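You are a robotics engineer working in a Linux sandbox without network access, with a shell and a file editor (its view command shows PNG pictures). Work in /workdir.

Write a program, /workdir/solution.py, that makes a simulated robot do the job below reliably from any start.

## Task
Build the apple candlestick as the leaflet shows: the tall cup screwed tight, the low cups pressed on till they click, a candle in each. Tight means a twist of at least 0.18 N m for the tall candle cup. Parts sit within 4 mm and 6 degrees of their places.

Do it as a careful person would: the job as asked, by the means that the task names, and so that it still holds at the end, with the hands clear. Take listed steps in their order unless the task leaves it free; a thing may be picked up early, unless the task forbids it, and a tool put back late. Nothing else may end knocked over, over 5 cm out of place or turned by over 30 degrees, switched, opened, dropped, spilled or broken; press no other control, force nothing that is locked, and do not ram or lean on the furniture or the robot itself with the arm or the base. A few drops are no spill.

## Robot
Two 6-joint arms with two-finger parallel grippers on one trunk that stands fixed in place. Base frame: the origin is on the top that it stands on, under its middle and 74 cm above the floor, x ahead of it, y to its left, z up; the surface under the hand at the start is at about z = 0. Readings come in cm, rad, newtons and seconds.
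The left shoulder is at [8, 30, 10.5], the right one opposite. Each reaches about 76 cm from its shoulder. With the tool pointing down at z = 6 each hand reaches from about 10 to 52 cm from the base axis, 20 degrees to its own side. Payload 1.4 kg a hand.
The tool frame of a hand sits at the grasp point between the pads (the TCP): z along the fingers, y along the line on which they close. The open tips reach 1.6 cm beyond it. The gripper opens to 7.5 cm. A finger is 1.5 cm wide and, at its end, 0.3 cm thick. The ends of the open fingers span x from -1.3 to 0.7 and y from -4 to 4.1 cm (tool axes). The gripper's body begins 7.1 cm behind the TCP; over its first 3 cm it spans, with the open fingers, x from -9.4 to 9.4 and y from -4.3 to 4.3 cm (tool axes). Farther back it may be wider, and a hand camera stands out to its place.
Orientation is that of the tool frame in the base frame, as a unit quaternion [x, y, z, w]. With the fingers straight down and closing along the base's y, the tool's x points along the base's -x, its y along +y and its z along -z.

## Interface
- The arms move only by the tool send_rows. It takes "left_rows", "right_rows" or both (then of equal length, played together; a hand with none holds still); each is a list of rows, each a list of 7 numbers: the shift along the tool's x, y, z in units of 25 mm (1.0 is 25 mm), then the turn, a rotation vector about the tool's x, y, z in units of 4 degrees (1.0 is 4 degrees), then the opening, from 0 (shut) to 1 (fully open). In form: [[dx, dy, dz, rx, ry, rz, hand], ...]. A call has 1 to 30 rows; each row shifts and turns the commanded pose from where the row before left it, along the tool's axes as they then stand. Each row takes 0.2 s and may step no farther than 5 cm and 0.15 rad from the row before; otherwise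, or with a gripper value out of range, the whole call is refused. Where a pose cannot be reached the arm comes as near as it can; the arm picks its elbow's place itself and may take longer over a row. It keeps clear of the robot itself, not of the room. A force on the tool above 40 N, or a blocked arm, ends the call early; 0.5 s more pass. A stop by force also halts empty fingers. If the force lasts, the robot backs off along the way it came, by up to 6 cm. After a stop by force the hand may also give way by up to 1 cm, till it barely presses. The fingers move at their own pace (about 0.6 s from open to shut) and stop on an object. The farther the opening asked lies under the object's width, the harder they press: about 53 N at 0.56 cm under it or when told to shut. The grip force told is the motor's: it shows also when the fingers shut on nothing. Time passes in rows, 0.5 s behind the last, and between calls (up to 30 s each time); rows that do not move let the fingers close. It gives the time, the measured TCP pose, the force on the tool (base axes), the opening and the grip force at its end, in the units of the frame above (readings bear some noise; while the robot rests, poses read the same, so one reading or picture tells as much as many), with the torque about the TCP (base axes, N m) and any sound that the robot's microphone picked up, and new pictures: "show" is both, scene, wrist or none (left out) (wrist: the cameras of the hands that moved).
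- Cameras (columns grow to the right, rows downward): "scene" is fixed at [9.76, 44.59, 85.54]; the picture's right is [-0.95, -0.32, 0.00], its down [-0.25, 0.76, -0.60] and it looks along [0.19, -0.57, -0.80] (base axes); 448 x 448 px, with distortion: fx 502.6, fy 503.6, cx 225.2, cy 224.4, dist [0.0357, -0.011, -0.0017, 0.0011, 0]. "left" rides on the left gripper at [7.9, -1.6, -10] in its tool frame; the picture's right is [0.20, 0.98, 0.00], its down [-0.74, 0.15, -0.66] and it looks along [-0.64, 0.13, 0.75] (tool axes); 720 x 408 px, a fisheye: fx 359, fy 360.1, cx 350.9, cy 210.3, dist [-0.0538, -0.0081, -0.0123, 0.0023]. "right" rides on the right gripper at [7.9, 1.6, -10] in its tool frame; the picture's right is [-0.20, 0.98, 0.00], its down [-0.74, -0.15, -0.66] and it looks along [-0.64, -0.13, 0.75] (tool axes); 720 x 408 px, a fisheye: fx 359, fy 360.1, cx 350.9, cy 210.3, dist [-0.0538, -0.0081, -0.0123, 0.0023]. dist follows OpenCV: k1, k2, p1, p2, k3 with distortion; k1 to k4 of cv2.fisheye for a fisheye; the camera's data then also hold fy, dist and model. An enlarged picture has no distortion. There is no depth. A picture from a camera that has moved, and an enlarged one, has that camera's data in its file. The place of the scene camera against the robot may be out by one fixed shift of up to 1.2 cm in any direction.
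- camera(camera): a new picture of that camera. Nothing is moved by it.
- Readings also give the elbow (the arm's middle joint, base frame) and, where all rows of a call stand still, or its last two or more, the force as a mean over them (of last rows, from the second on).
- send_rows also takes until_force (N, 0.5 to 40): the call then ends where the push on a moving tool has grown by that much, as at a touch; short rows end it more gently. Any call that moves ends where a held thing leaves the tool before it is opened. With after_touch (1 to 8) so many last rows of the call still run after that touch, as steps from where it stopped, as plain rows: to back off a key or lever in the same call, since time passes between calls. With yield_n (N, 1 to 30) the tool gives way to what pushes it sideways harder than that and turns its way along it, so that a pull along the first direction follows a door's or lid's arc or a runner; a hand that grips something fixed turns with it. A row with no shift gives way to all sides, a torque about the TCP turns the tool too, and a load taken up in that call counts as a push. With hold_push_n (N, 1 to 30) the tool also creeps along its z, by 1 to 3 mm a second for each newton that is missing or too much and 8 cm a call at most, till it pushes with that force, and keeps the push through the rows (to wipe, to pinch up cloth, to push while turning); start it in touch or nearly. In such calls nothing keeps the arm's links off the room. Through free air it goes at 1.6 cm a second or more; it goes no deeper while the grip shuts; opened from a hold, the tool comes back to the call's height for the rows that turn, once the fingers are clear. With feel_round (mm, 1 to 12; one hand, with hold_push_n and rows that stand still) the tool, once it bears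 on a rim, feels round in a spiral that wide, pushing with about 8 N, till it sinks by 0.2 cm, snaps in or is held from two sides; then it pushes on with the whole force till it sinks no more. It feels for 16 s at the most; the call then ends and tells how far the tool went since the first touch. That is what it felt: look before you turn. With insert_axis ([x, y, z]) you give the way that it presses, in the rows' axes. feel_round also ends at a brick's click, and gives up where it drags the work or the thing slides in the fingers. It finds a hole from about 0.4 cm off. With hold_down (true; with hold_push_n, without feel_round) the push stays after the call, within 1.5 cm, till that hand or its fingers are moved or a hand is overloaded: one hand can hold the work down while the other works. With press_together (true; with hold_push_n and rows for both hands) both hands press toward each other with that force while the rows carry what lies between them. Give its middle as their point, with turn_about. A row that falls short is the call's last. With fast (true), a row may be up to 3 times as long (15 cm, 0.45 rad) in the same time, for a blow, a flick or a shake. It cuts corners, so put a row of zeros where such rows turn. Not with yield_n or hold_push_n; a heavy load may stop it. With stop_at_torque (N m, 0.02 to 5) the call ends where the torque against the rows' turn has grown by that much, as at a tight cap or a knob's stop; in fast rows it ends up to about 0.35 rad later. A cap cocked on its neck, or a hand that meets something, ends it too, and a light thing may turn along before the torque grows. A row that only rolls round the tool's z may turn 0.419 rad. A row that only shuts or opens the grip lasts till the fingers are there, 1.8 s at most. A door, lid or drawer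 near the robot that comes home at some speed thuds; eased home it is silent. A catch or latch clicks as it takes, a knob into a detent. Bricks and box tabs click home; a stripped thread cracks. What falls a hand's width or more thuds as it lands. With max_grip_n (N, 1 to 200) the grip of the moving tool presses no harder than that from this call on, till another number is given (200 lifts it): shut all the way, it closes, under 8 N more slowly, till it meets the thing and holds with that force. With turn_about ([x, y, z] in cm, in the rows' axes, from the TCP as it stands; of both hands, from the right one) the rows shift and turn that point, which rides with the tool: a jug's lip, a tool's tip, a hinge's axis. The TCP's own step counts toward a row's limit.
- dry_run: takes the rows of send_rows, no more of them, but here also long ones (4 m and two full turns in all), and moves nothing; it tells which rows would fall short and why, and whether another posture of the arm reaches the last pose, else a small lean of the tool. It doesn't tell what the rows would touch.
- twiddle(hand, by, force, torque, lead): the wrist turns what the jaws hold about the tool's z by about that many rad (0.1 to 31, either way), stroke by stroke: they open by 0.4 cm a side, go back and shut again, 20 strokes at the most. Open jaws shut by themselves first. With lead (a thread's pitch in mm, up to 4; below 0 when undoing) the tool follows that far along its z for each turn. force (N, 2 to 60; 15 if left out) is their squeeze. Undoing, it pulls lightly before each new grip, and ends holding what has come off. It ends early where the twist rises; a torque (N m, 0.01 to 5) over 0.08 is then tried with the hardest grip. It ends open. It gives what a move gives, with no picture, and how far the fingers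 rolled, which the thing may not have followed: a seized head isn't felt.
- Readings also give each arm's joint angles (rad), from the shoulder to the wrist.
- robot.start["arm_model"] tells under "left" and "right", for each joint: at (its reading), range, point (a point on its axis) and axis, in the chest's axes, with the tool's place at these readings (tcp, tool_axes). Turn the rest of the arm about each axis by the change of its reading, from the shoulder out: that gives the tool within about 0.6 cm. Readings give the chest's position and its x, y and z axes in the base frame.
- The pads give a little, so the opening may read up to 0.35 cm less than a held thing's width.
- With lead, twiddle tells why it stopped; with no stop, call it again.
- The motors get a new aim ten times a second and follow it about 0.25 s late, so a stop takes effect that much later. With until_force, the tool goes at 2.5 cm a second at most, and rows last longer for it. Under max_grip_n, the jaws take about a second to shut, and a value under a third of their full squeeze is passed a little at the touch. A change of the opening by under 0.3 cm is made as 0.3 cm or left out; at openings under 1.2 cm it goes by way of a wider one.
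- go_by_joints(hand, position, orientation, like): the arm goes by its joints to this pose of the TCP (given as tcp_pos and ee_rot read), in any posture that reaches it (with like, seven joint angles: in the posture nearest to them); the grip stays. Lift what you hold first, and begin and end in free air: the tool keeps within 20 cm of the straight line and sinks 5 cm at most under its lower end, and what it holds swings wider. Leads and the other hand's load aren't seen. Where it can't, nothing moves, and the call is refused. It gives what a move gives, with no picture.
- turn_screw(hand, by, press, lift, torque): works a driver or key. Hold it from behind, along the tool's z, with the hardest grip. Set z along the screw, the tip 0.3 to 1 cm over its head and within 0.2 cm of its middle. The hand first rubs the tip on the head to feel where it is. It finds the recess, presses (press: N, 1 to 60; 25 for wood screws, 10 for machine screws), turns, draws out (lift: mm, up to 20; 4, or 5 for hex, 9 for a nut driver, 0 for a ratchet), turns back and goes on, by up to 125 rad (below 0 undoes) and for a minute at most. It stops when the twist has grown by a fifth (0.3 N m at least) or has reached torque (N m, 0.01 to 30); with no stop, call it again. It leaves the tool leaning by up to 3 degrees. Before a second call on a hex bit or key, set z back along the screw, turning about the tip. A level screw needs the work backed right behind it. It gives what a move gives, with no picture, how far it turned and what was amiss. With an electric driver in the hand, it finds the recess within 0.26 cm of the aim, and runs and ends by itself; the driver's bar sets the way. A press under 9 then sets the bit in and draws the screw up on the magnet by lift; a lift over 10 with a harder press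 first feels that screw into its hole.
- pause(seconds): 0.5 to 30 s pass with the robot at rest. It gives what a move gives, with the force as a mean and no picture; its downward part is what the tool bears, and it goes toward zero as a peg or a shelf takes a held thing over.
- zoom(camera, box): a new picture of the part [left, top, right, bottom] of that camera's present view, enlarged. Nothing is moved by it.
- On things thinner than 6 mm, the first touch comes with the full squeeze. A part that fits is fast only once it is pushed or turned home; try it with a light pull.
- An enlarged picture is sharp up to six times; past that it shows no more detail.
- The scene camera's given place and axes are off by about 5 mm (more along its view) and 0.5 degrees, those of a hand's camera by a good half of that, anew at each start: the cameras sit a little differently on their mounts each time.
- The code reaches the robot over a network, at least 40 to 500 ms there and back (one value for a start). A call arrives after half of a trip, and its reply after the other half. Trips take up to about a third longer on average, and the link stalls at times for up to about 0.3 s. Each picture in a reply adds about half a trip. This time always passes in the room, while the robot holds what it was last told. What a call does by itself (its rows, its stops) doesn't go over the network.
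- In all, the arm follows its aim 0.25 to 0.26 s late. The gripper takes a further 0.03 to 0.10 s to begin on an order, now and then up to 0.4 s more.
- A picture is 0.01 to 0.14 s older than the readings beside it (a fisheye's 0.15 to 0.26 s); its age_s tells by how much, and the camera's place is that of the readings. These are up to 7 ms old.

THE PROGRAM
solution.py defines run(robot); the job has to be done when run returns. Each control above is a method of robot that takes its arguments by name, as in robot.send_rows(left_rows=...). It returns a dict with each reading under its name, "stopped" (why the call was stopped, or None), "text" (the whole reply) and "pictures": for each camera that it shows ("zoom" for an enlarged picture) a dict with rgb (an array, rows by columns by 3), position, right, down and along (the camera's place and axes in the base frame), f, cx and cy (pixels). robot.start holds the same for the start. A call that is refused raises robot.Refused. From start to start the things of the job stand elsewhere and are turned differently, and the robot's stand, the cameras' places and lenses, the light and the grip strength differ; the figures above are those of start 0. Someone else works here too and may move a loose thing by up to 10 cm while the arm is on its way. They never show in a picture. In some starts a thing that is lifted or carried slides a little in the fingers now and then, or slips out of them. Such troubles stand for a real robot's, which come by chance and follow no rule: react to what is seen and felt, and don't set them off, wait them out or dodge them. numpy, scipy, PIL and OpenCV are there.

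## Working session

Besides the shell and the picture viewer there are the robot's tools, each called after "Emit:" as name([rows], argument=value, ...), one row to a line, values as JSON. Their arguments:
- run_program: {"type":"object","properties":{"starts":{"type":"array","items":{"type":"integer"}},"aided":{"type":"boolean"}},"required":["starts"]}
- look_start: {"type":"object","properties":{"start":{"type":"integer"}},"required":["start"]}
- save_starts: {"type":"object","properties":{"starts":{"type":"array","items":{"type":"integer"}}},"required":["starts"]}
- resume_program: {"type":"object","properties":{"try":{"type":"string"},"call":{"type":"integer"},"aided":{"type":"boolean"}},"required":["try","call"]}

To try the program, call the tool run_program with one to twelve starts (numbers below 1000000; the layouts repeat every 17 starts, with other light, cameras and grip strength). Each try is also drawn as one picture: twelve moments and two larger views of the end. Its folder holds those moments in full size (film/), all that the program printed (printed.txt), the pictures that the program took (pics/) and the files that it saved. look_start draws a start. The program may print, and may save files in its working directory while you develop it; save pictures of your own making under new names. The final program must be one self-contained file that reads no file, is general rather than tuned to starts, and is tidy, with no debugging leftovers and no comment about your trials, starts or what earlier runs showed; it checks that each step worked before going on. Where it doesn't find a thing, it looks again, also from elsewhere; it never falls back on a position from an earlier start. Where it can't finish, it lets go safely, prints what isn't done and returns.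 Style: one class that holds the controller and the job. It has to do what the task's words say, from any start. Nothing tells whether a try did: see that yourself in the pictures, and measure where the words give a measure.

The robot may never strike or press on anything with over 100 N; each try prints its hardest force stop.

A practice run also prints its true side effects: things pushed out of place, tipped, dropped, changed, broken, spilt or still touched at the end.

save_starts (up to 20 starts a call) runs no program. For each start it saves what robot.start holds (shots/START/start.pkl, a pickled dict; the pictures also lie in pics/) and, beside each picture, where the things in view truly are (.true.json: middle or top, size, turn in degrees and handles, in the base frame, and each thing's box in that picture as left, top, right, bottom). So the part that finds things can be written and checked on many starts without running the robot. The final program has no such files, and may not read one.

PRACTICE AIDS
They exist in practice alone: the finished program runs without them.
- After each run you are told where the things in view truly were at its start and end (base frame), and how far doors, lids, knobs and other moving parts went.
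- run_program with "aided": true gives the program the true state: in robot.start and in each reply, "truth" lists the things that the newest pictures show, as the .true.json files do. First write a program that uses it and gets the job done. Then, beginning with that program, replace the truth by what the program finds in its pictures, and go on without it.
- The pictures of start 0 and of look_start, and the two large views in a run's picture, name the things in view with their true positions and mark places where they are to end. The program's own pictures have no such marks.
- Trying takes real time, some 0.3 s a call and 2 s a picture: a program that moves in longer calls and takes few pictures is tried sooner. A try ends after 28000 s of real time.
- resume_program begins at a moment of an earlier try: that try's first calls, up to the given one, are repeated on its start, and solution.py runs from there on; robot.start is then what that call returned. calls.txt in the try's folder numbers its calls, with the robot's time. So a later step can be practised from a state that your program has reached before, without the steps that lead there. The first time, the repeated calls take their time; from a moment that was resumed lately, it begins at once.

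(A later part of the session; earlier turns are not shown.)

```bash
cd /workdir; ls; wc -l src/*.py dev/*.py
```

```text
dev
pics
runs
shots
solution.py
src
start0
   83 src/00_geometry.py
   79 src/05_solids.py
   86 src/10_kinematics.py
   28 src/15_robot_shape.py
  149 src/40_motion.py
  121 src/50_calibration.py
  128 src/60_planning.py
   64 dev/ba.py
   10 dev/build.py
   34 dev/fitkin.py
   50 dev/harness.py
   39 dev/kin.py
  725 dev/lib.py
   10 dev/mont.py
   11 dev/show.py
   27 dev/t1.py
   45 dev/t2.py
 1689 total
```

```bash
cd /workdir; cat src/00_geometry.py src/05_solids.py src/10_kinematics.py src/15_robot_shape.py
```

```text
"""Builds the apple candlestick with two arms.

The arms first calibrate themselves from their own pictures. Every part is then found by fitting
its outline in the hand cameras, taken with a planned grasp, lined up by sight and checked in place.
Lengths are in cm, angles in rad, forces in N and torques in N m; poses are 4 x 4 matrices.
"""
from itertools import combinations, product
from types import SimpleNamespace as Record

import cv2
import numpy as np
from numpy.linalg import inv, norm
from scipy import ndimage
from scipy.linalg import block_diag
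from scipy.sparse.csgraph import dijkstra
from scipy.spatial import ConvexHull
from scipy.spatial.transform import Rotation

DEG = np.pi / 180
X, Y, Z = np.eye(3)


# ---------------------------------------------------------------- geometry

def unit(v):
    return v / np.maximum(norm(v, axis=-1, keepdims=True), 1e-12)


def skew(v):
    return np.cross(np.eye(3), np.asarray(v, float)[..., None, :])


def spin(axis, angle):
    """Rotation matrices about a unit axis."""
    k, angle = skew(axis), np.asarray(angle, float)[..., None, None]
    return np.eye(3) + np.sin(angle) * k + (1 - np.cos(angle)) * (k @ k)


def rot(vector):
    return spin(unit(vector), norm(vector, axis=-1))


def rotvec(matrix):
    matrix = matrix[..., :3, :3]
    return Rotation.from_matrix(matrix.reshape(-1, 3, 3)).as_rotvec().reshape(matrix.shape[:-1])


def angle_between(a, b):
    return np.arccos(np.clip((unit(a) * unit(b)).sum(-1), -1, 1))


def turn_onto(a, b):
    """The least rotation that takes direction a to direction b."""
    axis = np.cross(a, b)
    if norm(axis) < 1e-9:
        axis = np.cross(a, X if abs(a[0]) < 0.9 else Y)
    return spin(unit(axis), angle_between(a, b))


def pose(turn=np.eye(3), at=(0, 0, 0)):
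    turn, at = np.asarray(turn, float), np.asarray(at, float)
    out = np.zeros(np.broadcast_shapes(turn.shape[:-2], at.shape[:-1]) + (4, 4))
    out[..., :3, :3], out[..., :3, 3], out[..., 3, 3] = turn, at, 1
    return out


def shifted(frame, by):
    return pose(at=by) @ frame


def apply(frame, points):
    """Points (n x 3) of a frame, or of each of many frames, in the frame's parent."""
    return np.asarray(points) @ np.swapaxes(frame[..., :3, :3], -1, -2) + frame[..., None, :3, 3]


def heading(v):
    return np.arctan2(v[..., 1], v[..., 0])


def wrap(angle, period=2 * np.pi):
    return (angle + period / 2) % period - period / 2


def convex(points):
    """A convex solid, kept as its corners, its faces' planes and a sphere round it."""
    points = np.asarray(points, float)
    planes = ConvexHull(points).equations
    planes = planes[np.unique(planes.round(3), axis=0, return_index=True)[1]]
    centre = (points.min(0) + points.max(0)) / 2
    return Record(points=points, planes=planes, centre=centre, radius=norm(points - centre, axis=1).max())


def box(low, high):
    return convex(list(product(*zip(low, high))))


def ring(radius, height, count):
    angle = (np.arange(count) + 0.5) * 2 * np.pi / count
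    return np.c_[radius * np.cos(angle), radius * np.sin(angle), np.full(count, height)]


def turned(profile, count=16):
    """A convex solid of revolution from (radius, height) pairs."""
    return convex(np.vstack([ring(radius, height, count) for radius, height in profile]))


def moved(solids, frame):
    back = inv(frame)
    return [Record(points=apply(frame, solid.points), planes=solid.planes @ back, radius=solid.radius,
                   centre=frame[:3, :3] @ solid.centre + frame[:3, 3]) for solid in solids]


def distance(points, solids, far=10.0):
    """Roughly how far each point is outside the solids (never too much), up to `far`."""
    flat = points.reshape(-1, 3)
    out = np.full(len(flat), far)
    low, high, square = flat.min(0), flat.max(0), (flat ** 2).sum(1)
    for solid in solids:
        reach = solid.radius + far
        if norm(solid.centre - np.clip(solid.centre, low, high)) < reach:
            near = np.flatnonzero(square - flat @ (2 * solid.centre) < reach ** 2 - solid.centre @ solid.centre)
            out[near] = np.minimum(out[near], (solid.planes[:, :3] @ flat[near].T + solid.planes[:, 3:]).max(0))
    return out.reshape(points.shape[:-1])


def hidden(eye, points, solids, grow=0.0):
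    """Which points the solids, grown by some length, hide from the eye."""
    out = np.zeros(len(points), bool)
    if not solids or not len(points):
        return out
    rays = points - eye
    centres = np.array([solid.centre for solid in solids]) - eye
    along = np.clip(unit(rays) @ centres.T, 0, None)
    near = (centres ** 2).sum(1) - along ** 2 < np.array([solid.radius + 2 * abs(grow) for solid in solids]) ** 2
    for k in np.flatnonzero(near.any(0)):
        planes = solids[k].planes
        speed = rays[near[:, k]] @ planes[:, :3].T + 1e-12
        cut = (grow - planes[:, :3] @ eye - planes[:, 3]) / speed
        enter, leave = np.where(speed < 0, cut, 0).max(1), np.where(speed > 0, cut, 1).min(1)
        out[near[:, k]] |= np.maximum(enter, 0) < np.minimum(leave, 1)
    return out


def projection_slope(points):
    """The derivative of (x / z, y / z) by each point."""
    out = np.zeros((len(points), 2, 3))
    out[:, 0, 0] = out[:, 1, 1] = 1 / points[:, 2]
    out[:, :, 2] = -points[:, :2] / points[:, 2:] ** 2
    return out


def project(view, points):
    """Pixels and depths of points in a view."""
    local = (points - view.pose[:3, 3]) @ view.pose[:3, :3]
    return local[..., :2] / np.maximum(local[..., 2:], 1e-3) * view.f + view.centre, local[..., 2]


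def sample(image, pixels):
    """The image's values at an (n, m, 2) array of pixels; zero outside it."""
    return cv2.remap(image, np.clip(pixels, -9, 9999).astype(np.float32), None, cv2.INTER_LINEAR)


# ---------------------------------------------------------------- the arms' kinematics

SIDE = {"left": 1, "right": -1}
JOINT_AXES = np.array([Z, Y, Y, Y, -Z, X])
JOINT_STEPS = np.array([[6, 0, 10.5], [2, 0, 0], [0, 0, 26.4], [24.5, 0, 6], [7.4, 0, 0], [0, 0, 0]])
TOOL = pose([[0, 0, 1], [0, 1, 0], [-1, 0, 0]], [16.63, 0, -4.4])
JOINT_LOW = np.array([-2.55, -1.536, -1.536, -1.536, -1.536, -2.059])
JOINT_HIGH = np.array([2.55, 2.059, 1.483, 1.536, 1.536, 2.059])
STIFFNESS = np.array([80, 80, 80, 10, 10, 10])
FRICTION_LAG = np.array([0.30, 0.52, 0.48, 0.42, 0.40, 0.42]) * DEG
LINK_MASSES = [(1, 1.3, [0, 0, 13]), (2, 1.0, [12, 0, 5]), (3, 0.85, [6.7, 0, 0]), (5, 0.7, [8, 0, 0])]

# An arm's errors: six joint offsets, the give of its large and of its small joints under load
# (rad per N m), and the turn and shift of its camera on the mount.
ERROR_MEAN = np.array([0] * 6 + [0.001, 0.008] + [0] * 6)
ERROR_SPREAD = np.array([0.04, 0.01, 0.02, 0.06, 0.06, 0.06, 0.0005, 0.006] + [0.005] * 3 + [0.35] * 3)
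JOINT_PLAY = np.array([0.15, 0.05, 0.05, 0.12, 0.15, 0.12]) * DEG


def link_frames(side, q):
    """Frames of the six links and of the tool, for one or many sets of joint angles."""
    q = np.asarray(q, float)
    steps = pose(spin(JOINT_AXES, q), JOINT_STEPS)
    frames = [pose(at=[0, 30 * side, 0]) @ steps[..., 0, :, :]]
    for k in range(1, 6):
        frames.append(frames[-1] @ steps[..., k, :, :])
    return np.stack(frames + [frames[-1] @ TOOL], axis=-3)


def forward(side, q):
    return link_frames(side, q)[..., 6, :, :]


def inverse(side, tool):
    """Joint angles for one or many tool poses; not a number where the arm is too short."""
    wrist = tool @ inv(TOOL)
    at = wrist[..., :3, 3] - JOINT_STEPS[0] - [0, 30 * side, 0]
    swing = heading(at)
    turn = spin(Z, -swing) @ wrist[..., :3, :3]
    pitch = wrap(np.arctan2(-turn[..., 2, 0], turn[..., 0, 0]) - 2) + 2
    yaw = -np.arcsin(np.clip(turn[..., 1, 0], -1, 1))
    roll = np.arctan2(-turn[..., 1, 2], turn[..., 1, 1])
    out = norm(at[..., :2], axis=-1) - JOINT_STEPS[1, 0] - JOINT_STEPS[4, 0] * np.cos(pitch)
    up = at[..., 2] + JOINT_STEPS[4, 0] * np.sin(pitch)
    upper, fore, span = JOINT_STEPS[2, 2], norm(JOINT_STEPS[3]), np.hypot(out, up)
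    cosine = (upper ** 2 + span ** 2 - fore ** 2) / (2 * upper * span)
    shoulder = np.arctan2(out, up) - np.arccos(np.where(abs(cosine) < 1, cosine, np.nan))
    reach = (np.arctan2(upper * np.cos(shoulder) - up, out - upper * np.sin(shoulder))
             + np.arctan2(JOINT_STEPS[3, 2], JOINT_STEPS[3, 0]))
    return np.stack([swing, shoulder, reach - shoulder, pitch - reach, yaw, roll], axis=-1)


def joint_room(q):
    """How far the joints are from their ends and the arm from being stretched out."""
    room = np.minimum(q - JOINT_LOW, JOINT_HIGH - q).min(-1)
    return np.nan_to_num(np.minimum(room, q[..., 2] + 1.0), nan=-1)


def jacobian(side, q, point):
    """The motion of a point of the tool (cm) and the tool's turn, for each joint's turn."""
    frames = link_frames(side, q)[..., :6, :, :]
    axes = (frames[..., :3, :3] @ JOINT_AXES[:, :, None])[..., 0]
    lever = np.asarray(point)[..., None, :] - frames[..., :3, 3]
    return np.swapaxes(np.concatenate([np.cross(axes, lever), axes], -1), -1, -2)


def joint_error(side, q, errors):
    """By how much the joints truly stand off their motors' readings."""
    frames = link_frames(side, q)
    axes = (frames[..., :6, :3, :3] @ JOINT_AXES[:, :, None])[..., 0]
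    load = 0
    for link, mass, centre in LINK_MASSES:
        lever = apply(frames[..., link, :, :], [centre]) - frames[..., :6, :3, 3]
        load = load + (np.cross(lever, -0.098 * mass * Z) * axes).sum(-1) * (np.arange(6) <= link)
    return errors[..., :6] + np.repeat(errors[..., 6:8], 3, axis=-1) * load


def camera_mount(nominal, errors):
    return nominal @ pose(rot(errors[..., 8:11]), errors[..., 11:14])


def leaning(towards, lean, roll=0):
    """Tool axes with the fingers tipped from straight down towards a heading, then rolled."""
    return spin(Z, towards) @ spin(-Y, lean) @ np.diag([-1, 1, -1]) @ spin(Z, roll)


CAMERA_MOUNT = {"left": pose(rot(np.array([-0.5995, -0.4885, 1.3038])), [7.9, -1.6, -10]),
                "right": pose(rot(np.array([-0.5148, -0.6330, 1.6897])), [7.9, 1.6, -10])}
PARK = np.array([-0.4, -0.6, 0.1, 1.3, 0, 0])
SURVEY = np.array([
    [-0.43, -0.29, 0.04, 1.32, -0.10, -0.75], [-0.32, -0.85, 0.45, 1.00, -0.58, -1.74],
    [0.57, -0.34, 0.40, 1.25, 0.87, -1.79], [1.01, 0.04, 0.09, 1.30, 0.83, -1.80],
    [1.19, 0.19, -0.04, 1.23, 1.13, -1.89], [0.93, -0.63, 0.53, 1.37, 1.04, -1.43],
    [1.02, -0.78, 0.41, 1.34, 0.40, -0.97], [1.06, -0.13, -0.11, 1.38, -0.24, -1.78],
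    [1.17, 0.06, -0.30, 1.36, 0.13, -0.07], [0.81, -0.06, -0.30, 1.38, 0.32, 1.49],
    [0.25, 0.14, -0.07, 1.39, -0.79, 1.44], [-0.18, -0.61, 0.52, 1.33, -1.04, 1.42],
    [0.51, -0.74, 0.43, 1.14, 0.16, 1.30]])
ARM_SOLIDS = [(0, turned([(5.5, -10.5), (5.5, 4)], 8)), (1, turned([(5, 0), (5, 30)], 8)),
              (2, box([-3, -4, -3], [28, 4, 10])), (3, box([-3, -4, -3], [11, 4, 9])),
              (4, box([-4, -3, -3], [9, 3, 3])), (6, box([-9, -4.5, -10], [0, 4.5, -6.5]))]
CAMERA_SOLIDS = [box([-1.7, -1.7, -3], [1.7, 1.7, 0])]
FINGER_SOLIDS = [convex([[-1.3, 0, 1.6], [0.7, 0, 1.6], [-1.3, .4, 1.6], [.7, .4, 1.6], [-7, 0, -7], [1, 0, -7], [-7, 2.5, -7], [1, 2.5, -4]])]


def balls(link, start, end, radius, count):
    return [(link, *point, radius) for point in np.linspace(start, end, count)]


ARM_BALLS = np.array(balls(1, [0,0,8],[0,0,26.4],6,4)+balls(2,[3,0,6],[24.5,0,6],5.5,6)+balls(3,[0,0,0],[7.4,0,6],5.5,3)+balls(4,[-1,0,0],[7,0,0],4,4)
   +balls(6,[-2,-3.5,-7],[-2,3.5,-7],2.5,4)+balls(6,[-7,-3.5,-7],[-7,3.5,-7],2.5,4))
CAMERA_BALLS = np.array([[0,0,-1.5,2.8]])
FINGER_BALLS = np.array([b[1:] for b in balls(6,[-.3,.2,.8],[-1,.5,-2],1.2,3)+balls(6,[-1,1,-4],[-5,1,-6],2,3)])
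```

```bash
cd /workdir; cat src/40_motion.py src/50_calibration.py
```

```text
class Setback(Exception):
    """A step didn't work out; it may be tried again."""


class CandlestickBuilder:
    """The controller of both arms, and the job."""

    def __init__(self, robot):
        self.robot = robot
        self.random = np.random.default_rng(0)
        self.arms = [Record(name=name, side=side, mount=CAMERA_MOUNT[name], lens=robot.start["pictures"][name],
                            errors=ERROR_MEAN, opening=1.0, command=None, held=None, grip=None)
                     for name, side in SIDE.items()]
        self.parts = []
        self.furniture = []
        self.landmarks = np.zeros((0, 3))
        self.heard = ""
        self.read(robot.start)

    # ------------------------------------------------------------ readings and motion

    def read(self, reply):
        for arm in self.arms:
            turn = Rotation.from_quat(reply[arm.name + "_ee_rot"]).as_matrix()
            arm.motors = inverse(arm.side, pose(turn, reply[arm.name + "_tcp_pos"]))
            arm.width = reply[arm.name + "_gripper_width"]
            arm.force = np.array(reply[arm.name + "_contact_force"])
            arm.torque = np.array(reply[arm.name + "_torque"])
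            self.update_arm(arm)
        return reply

    def update_arm(self, arm):
        arm.q = arm.motors + joint_error(arm.side, arm.motors, arm.errors)
        arm.tool = forward(arm.side, arm.q)
        if arm.held:
            arm.held.pose = arm.tool @ arm.grip

    def other(self, arm):
        return self.arms[arm is self.arms[0]]

    def motors_for(self, arm, q):
        """The motors' angles at which the joints truly stand at q."""
        return q - joint_error(arm.side, q - arm.errors[:6], arm.errors)

    def mirrored(self, arm, q):
        """A posture of the right arm, for either arm."""
        return q * np.where([1, 0, 0, 0, 1, 1], -arm.side, 1)

    def take_command(self, arm):
        """Makes the commanded pose known again, by commanding the pose at which the hand is."""
        arm.command = arm.motors
        tool = forward(arm.side, arm.motors)
        try:
            self.read(self.robot.go_by_joints(hand=arm.name, position=tool[:3, 3].tolist(),
                                              orientation=Rotation.from_matrix(tool[:3, :3]).as_quat().tolist()))
        except self.robot.Refused as refusal:
            self.note("refused", refusal)
            pass

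    def play(self, arm, commands, rest=1, **options):
        """Sends one row for each set of motor angles, and some rows of rest."""
        if arm.command is None:
            self.take_command(arm)
        commands = np.clip(np.reshape(commands, (-1, 6)), JOINT_LOW + 0.01, JOINT_HIGH - 0.01)
        commands = np.vstack([arm.command, commands])
        commands = np.vstack([commands] + [commands[-1]] * rest)
        tools = forward(arm.side, commands)
        steps = inv(tools[:-1]) @ tools[1:]
        rows = np.c_[steps[:, :3, 3] / 2.5, rotvec(steps) / (4 * DEG), np.full(len(steps), arm.opening)]
        for chunk in np.array_split(rows, -(-len(rows) // 30)):
            reply = self.read(self.robot.send_rows(**{arm.name + "_rows": chunk.tolist()}, **options))
            self.heard += reply["text"]
            if reply["stopped"] or "out of reach" in reply["text"]:
                arm.command = None
                raise Setback(f"the {arm.name} arm stopped short: {reply['stopped'] or 'out of reach'}")
        arm.command = commands[-1]

    def follow(self, arm, path, pace=1.0, rest=1):
        """Leads the joints from where they are through the given true angles, allowing for friction."""
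        path = np.vstack([arm.motors, self.motors_for(arm, np.reshape(path, (-1, 6)))])
        lengths = norm(np.diff(path, axis=0) * [1.7, 1.7, 1.5, 1, 1, 1], axis=1)
        lengths = np.maximum(lengths, abs(np.diff(path, axis=0)).sum(1) * 0.9)
        marks = np.r_[0, np.cumsum(lengths + 1e-9)]
        count = int(marks[-1] / (0.11 * pace)) + 3
        speed = np.minimum(np.minimum(np.arange(count) + 1, count - np.arange(count)), 3)
        along = np.r_[0, np.cumsum(speed)] / speed.sum() * marks[-1]
        motors = np.stack([np.interp(along, marks, column) for column in path.T], 1)
        lead = np.zeros(6) if arm.command is None else arm.command - arm.motors
        commands = []
        for before, after in zip(motors, motors[1:]):
            most = np.maximum(FRICTION_LAG, abs(lead) - 0.01)
            lead = np.clip(lead + 3 * (after - before), -most, most)
            commands.append(after + lead)
        self.play(arm, commands, rest)

    def set_opening(self, arm, width, **options):
        arm.opening = float(np.clip(width / 7.5, 0, 1))
        self.play(arm, [], rest=2, **options)

    # ------------------------------------------------------------ pictures

    def arm_solids(self, arm, q, width, camera=True):
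        frames = link_frames(arm.side, q)
        solids = [moved([solid], frames[link])[0] for link, solid in ARM_SOLIDS]
        for sign in (1, -1):
            solids += moved(FINGER_SOLIDS, frames[6] @ pose(np.diag([1, sign, 1]), sign * width / 2 * Y))
        return solids + (moved(CAMERA_SOLIDS, frames[6] @ arm.mount) if camera else [])

    def robot_bodies(self, postures):
        """Both arms as solids, as they stood when a picture was taken."""
        return [solid for arm, (motors, width, looking) in zip(self.arms, postures) for solid in
                self.arm_solids(arm, motors + joint_error(arm.side, motors, arm.errors), width, not looking)]

    def camera_pose(self, arm):
        return arm.tool @ camera_mount(arm.mount, arm.errors)

    def make_view(self, arm, rgb, f, centre, valid):
        postures = [(each.motors, each.width, each is arm) for each in self.arms]
        return Record(arm=arm, rgb=rgb, f=f, centre=np.array(centre, float), valid=valid, motors=arm.motors,
                      pose=self.camera_pose(arm), postures=postures, robot=self.robot_bodies(postures), maps={})

    def wide_view(self, arm):
        """The hand camera's whole picture, with its distortion taken out."""
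        picture = self.robot.camera(camera=arm.name)["pictures"][arm.name]
        lens = np.array([[picture["f"], 0, picture["cx"]], [0, picture["fy"], picture["cy"]], [0, 0, 1]])
        flat = np.array([[400.0, 0, 520], [0, 400, 380], [0, 0, 1]])
        maps = cv2.fisheye.initUndistortRectifyMap(lens, np.array(picture["dist"], float), np.eye(3), flat,
                                                   (1040, 660), cv2.CV_32FC1)
        rgb = cv2.remap(picture["rgb"], *maps, cv2.INTER_CUBIC)
        valid = cv2.remap(np.ones(picture["rgb"].shape[:2], np.uint8), *maps, cv2.INTER_NEAREST)
        valid &= cv2.circle(np.zeros_like(valid), (520, 380), 600, 1, -1)
        return self.make_view(arm, rgb, flat[0, 0], flat[:2, 2], cv2.erode(valid, np.ones((7, 7))))

    def close_view(self, arm, point, radius):
        """An enlarged picture of a ball of that radius round the point."""
        camera, lens = self.camera_pose(arm), arm.lens
        local = (point - camera[:3, 3]) @ camera[:3, :3]
        off_axis = angle_between(local, Z)
        bent = off_axis * (1 + np.dot(lens["dist"], off_axis ** np.array([2, 4, 6, 8])))
        pixel = unit(local[:2]) * bent * lens["f"] + [lens["cx"], lens["cy"]]
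        half = max(lens["f"] * np.arctan(radius / norm(local)), 45)
        if half > 190 or off_axis + half / lens["f"] > 1.0:
            return self.wide_view(arm)
        pixel = np.clip(pixel, half, np.array(lens["rgb"].shape[1::-1]) - half)
        corners = [int(round(value)) for value in np.r_[pixel - half, pixel + half]]
        picture = self.robot.zoom(camera=arm.name, box=corners)["pictures"]["zoom"]
        return self.make_view(arm, picture["rgb"], picture["f"], [picture["cx"], picture["cy"]],
                              np.ones(picture["rgb"].shape[:2], np.uint8))

    # ------------------------------------------------------------ calibration

    def features(self, view):
        """Rays and descriptors of the view's landmarks, leaving out the robot's arms."""
        grey = cv2.cvtColor(view.rgb, cv2.COLOR_RGB2GRAY)
        sift = cv2.SIFT_create(1800, contrastThreshold=0.015, enable_precise_upscale=True)
        found, words = sift.detectAndCompute(grey, cv2.erode(view.valid, np.ones((15, 15))))
        if not found:
            return np.zeros((0, 2)), np.zeros((0, 128), np.float32)
        rays = (np.array([point.pt for point in found]) - view.centre) / view.f
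        far = apply(view.pose, 200 * np.c_[rays, np.ones(len(rays))])
        keep = ~hidden(view.pose[:3, 3], far, view.robot, grow=0.5)
        return rays[keep], np.sqrt(words / words.sum(1, keepdims=True))[keep]

    def landmark_tracks(self, views):
        """Sightings (view, landmark, ray) of the landmarks that several views share."""
        features = [self.features(view) for view in views]
        parent = {}

        def root(key):
            while parent.setdefault(key, key) != key:
                key = parent[key]
            return key

        for i, j in combinations(range(len(views)), 2):
            (rays_i, words_i), (rays_j, words_j) = features[i], features[j]
            if min(len(rays_i), len(rays_j)) < 20:
                continue
            likeness = words_i @ words_j.T
            a, b = np.arange(len(rays_i)), likeness.argmax(1)
            best, mutual = likeness[a, b], likeness.argmax(0)[b] == a
            likeness[a, b] = 0
            good = mutual & (1 - best < 0.55 * (1 - likeness.max(1)))
            out_i = unit(np.c_[rays_i[a], np.ones(len(a))]) @ views[i].pose[:3, :3].T
            out_j = unit(np.c_[rays_j[b], np.ones(len(a))]) @ views[j].pose[:3, :3].T
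            across = unit(np.cross(views[i].pose[:3, 3] - views[j].pose[:3, 3], out_i))
            good &= abs((across * out_j).sum(1)) < 0.25
            a, b = a[good], b[good]
            if len(a) < 14:
                continue
            _, agree = cv2.findEssentialMat(rays_i[a], rays_j[b], np.eye(3), cv2.USAC_FAST, 0.999, 0.003)
            if agree is not None and agree.sum() >= 12:
                for k in np.flatnonzero(agree):
                    parent[root((i, a[k]))] = root((j, b[k]))
        groups = {}
        for key in list(parent):
            groups.setdefault(root(key), []).append(key)
        tracks = [group for group in groups.values() if 3 <= len(group) == len({i for i, _ in group})]
        return [(i, n, features[i][0][k]) for n, track in enumerate(tracks) for i, k in track]

    def camera_model(self, views, unknowns):
        """The views' camera poses and their derivatives by the scaled errors and joint plays."""
        count = len(ERROR_MEAN)
        poses, slopes = [], np.zeros((len(views), 6, len(unknowns)))
        for i, view in enumerate(views):
            own = np.r_[np.arange(count) + count * (view.arm.side < 0), 2 * count + 6 * i + np.arange(6)]
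            trial = unknowns[own] + 1e-3 * np.eye(len(own) + 1, len(own), -1)
            errors = ERROR_MEAN + trial[:, :count] * ERROR_SPREAD
            q = view.motors + joint_error(view.arm.side, view.motors, errors) + trial[:, count:] * JOINT_PLAY
            camera = forward(view.arm.side, q) @ camera_mount(view.arm.mount, errors)
            change = np.c_[rotvec(inv(camera[0]) @ camera[1:]), camera[1:, :3, 3] - camera[0, :3, 3]]
            slopes[i][:, own] = change.T / 1e-3
            poses.append(camera[0])
        return np.array(poses), slopes.reshape(-1, len(unknowns))

    def calibrate(self, views):
        """Bundle adjustment of both arms' errors. Tells whether the views were enough for it."""
        sightings = self.landmark_tracks(views)
        if len(sightings) < 300:
            return False
        seen_in, mark, rays = (np.array(column) for column in zip(*sightings))
        first = np.unique(mark, return_index=True)[1]
        marks = np.c_[rays[first], np.full(len(first), 0.02)]
        homes = np.array([view.pose for view in views])[seen_in[first]]
        home, count = homes[mark], len(ERROR_MEAN)
        unknowns = np.zeros(2 * count + 6 * len(views))

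        def summed(index, values, size):
            out = np.zeros((size,) + values.shape[1:])
            np.add.at(out, index, values)
            return out

        for step in range(32):
            scale = max(0.0015, 0.1 * 0.78 ** step)
            poses, chain = self.camera_model(views, unknowns)
            back = poses[seen_in, :3, :3].transpose(0, 2, 1)
            basis = back @ np.stack([home[:, :3, 0], home[:, :3, 1], home[:, :3, 3] - poses[seen_in, :3, 3]], 2)
            point = (basis @ marks[mark, :, None] + back @ home[:, :3, 2:3])[..., 0]
            point[:, 2] = np.maximum(point[:, 2], 0.05)
            miss = point[:, :2] / point[:, 2:] - rays
            weight = (1 + (miss ** 2).sum(1) / scale ** 2) ** (-0.5 if step < 20 else -1) / scale
            lens = projection_slope(point) * weight[:, None, None]
            by_mark = lens @ basis
            by_view = lens @ np.concatenate([skew(point), -back * marks[mark, 2, None, None]], 2)
            pull = (miss * weight[:, None])[:, :, None]
            mark_pull = summed(mark, (by_mark * pull).sum(1), len(marks))
            view_pull = summed(seen_in, (by_view * pull).sum(1), len(views))
            mark_give = inv(summed(mark, by_mark.transpose(0, 2, 1) @ by_mark, len(marks)) + np.diag([10, 10, 1e4]))
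            view_hold = block_diag(*summed(seen_in, by_view.transpose(0, 2, 1) @ by_view, len(views)))
            link = np.zeros((len(views), len(marks), 6, 3))
            link[seen_in, mark] = by_view.transpose(0, 2, 1) @ by_mark
            eased, link = (m.transpose(0, 2, 1, 3).reshape(6 * len(views), -1) for m in (link @ mark_give, link))
            hold = chain.T @ (view_hold - eased @ link.T) @ chain + np.eye(len(unknowns))
            change = -np.linalg.solve(hold, chain.T @ (view_pull.ravel() - eased @ mark_pull.ravel()) + unknowns)
            unknowns += change
            marks -= (mark_give @ (mark_pull + (link.T @ (chain @ change)).reshape(-1, 3))[:, :, None])[..., 0]
            marks[:, 2] = np.clip(marks[:, 2], -0.0005, 0.15)

        fits = norm(miss, axis=1) < 0.004
        for arm, found in zip(self.arms, unknowns[:2 * count].reshape(2, count)):
            arm.errors = ERROR_MEAN + found * ERROR_SPREAD
            self.update_arm(arm)
        for view, camera in zip(views, poses):
            view.pose, view.robot = camera, self.robot_bodies(view.postures)
        near = (np.bincount(mark, fits) >= 3) & (marks[:, 2] > 0.01)
        local = np.c_[marks[near, :2], np.ones(near.sum())] / marks[near, 2:]
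        self.landmarks = apply(homes[near], local[:, None])[:, 0]
        doubt = np.sqrt(np.diag(inv(hold)))[:2 * count].reshape(2, count) * ERROR_SPREAD
        self.note("calib", len(marks), fits.mean(), np.bincount(seen_in, fits).astype(int), "doubt", doubt[:, :6] / DEG, doubt[:, 11:], "play", unknowns[2 * count:].reshape(-1, 6).std(0), *[(a.errors[:11] / DEG, a.errors[11:]) for a in self.arms])
        return fits.mean() > 0.6 and doubt[:, :6].max() < 0.6 * DEG
```

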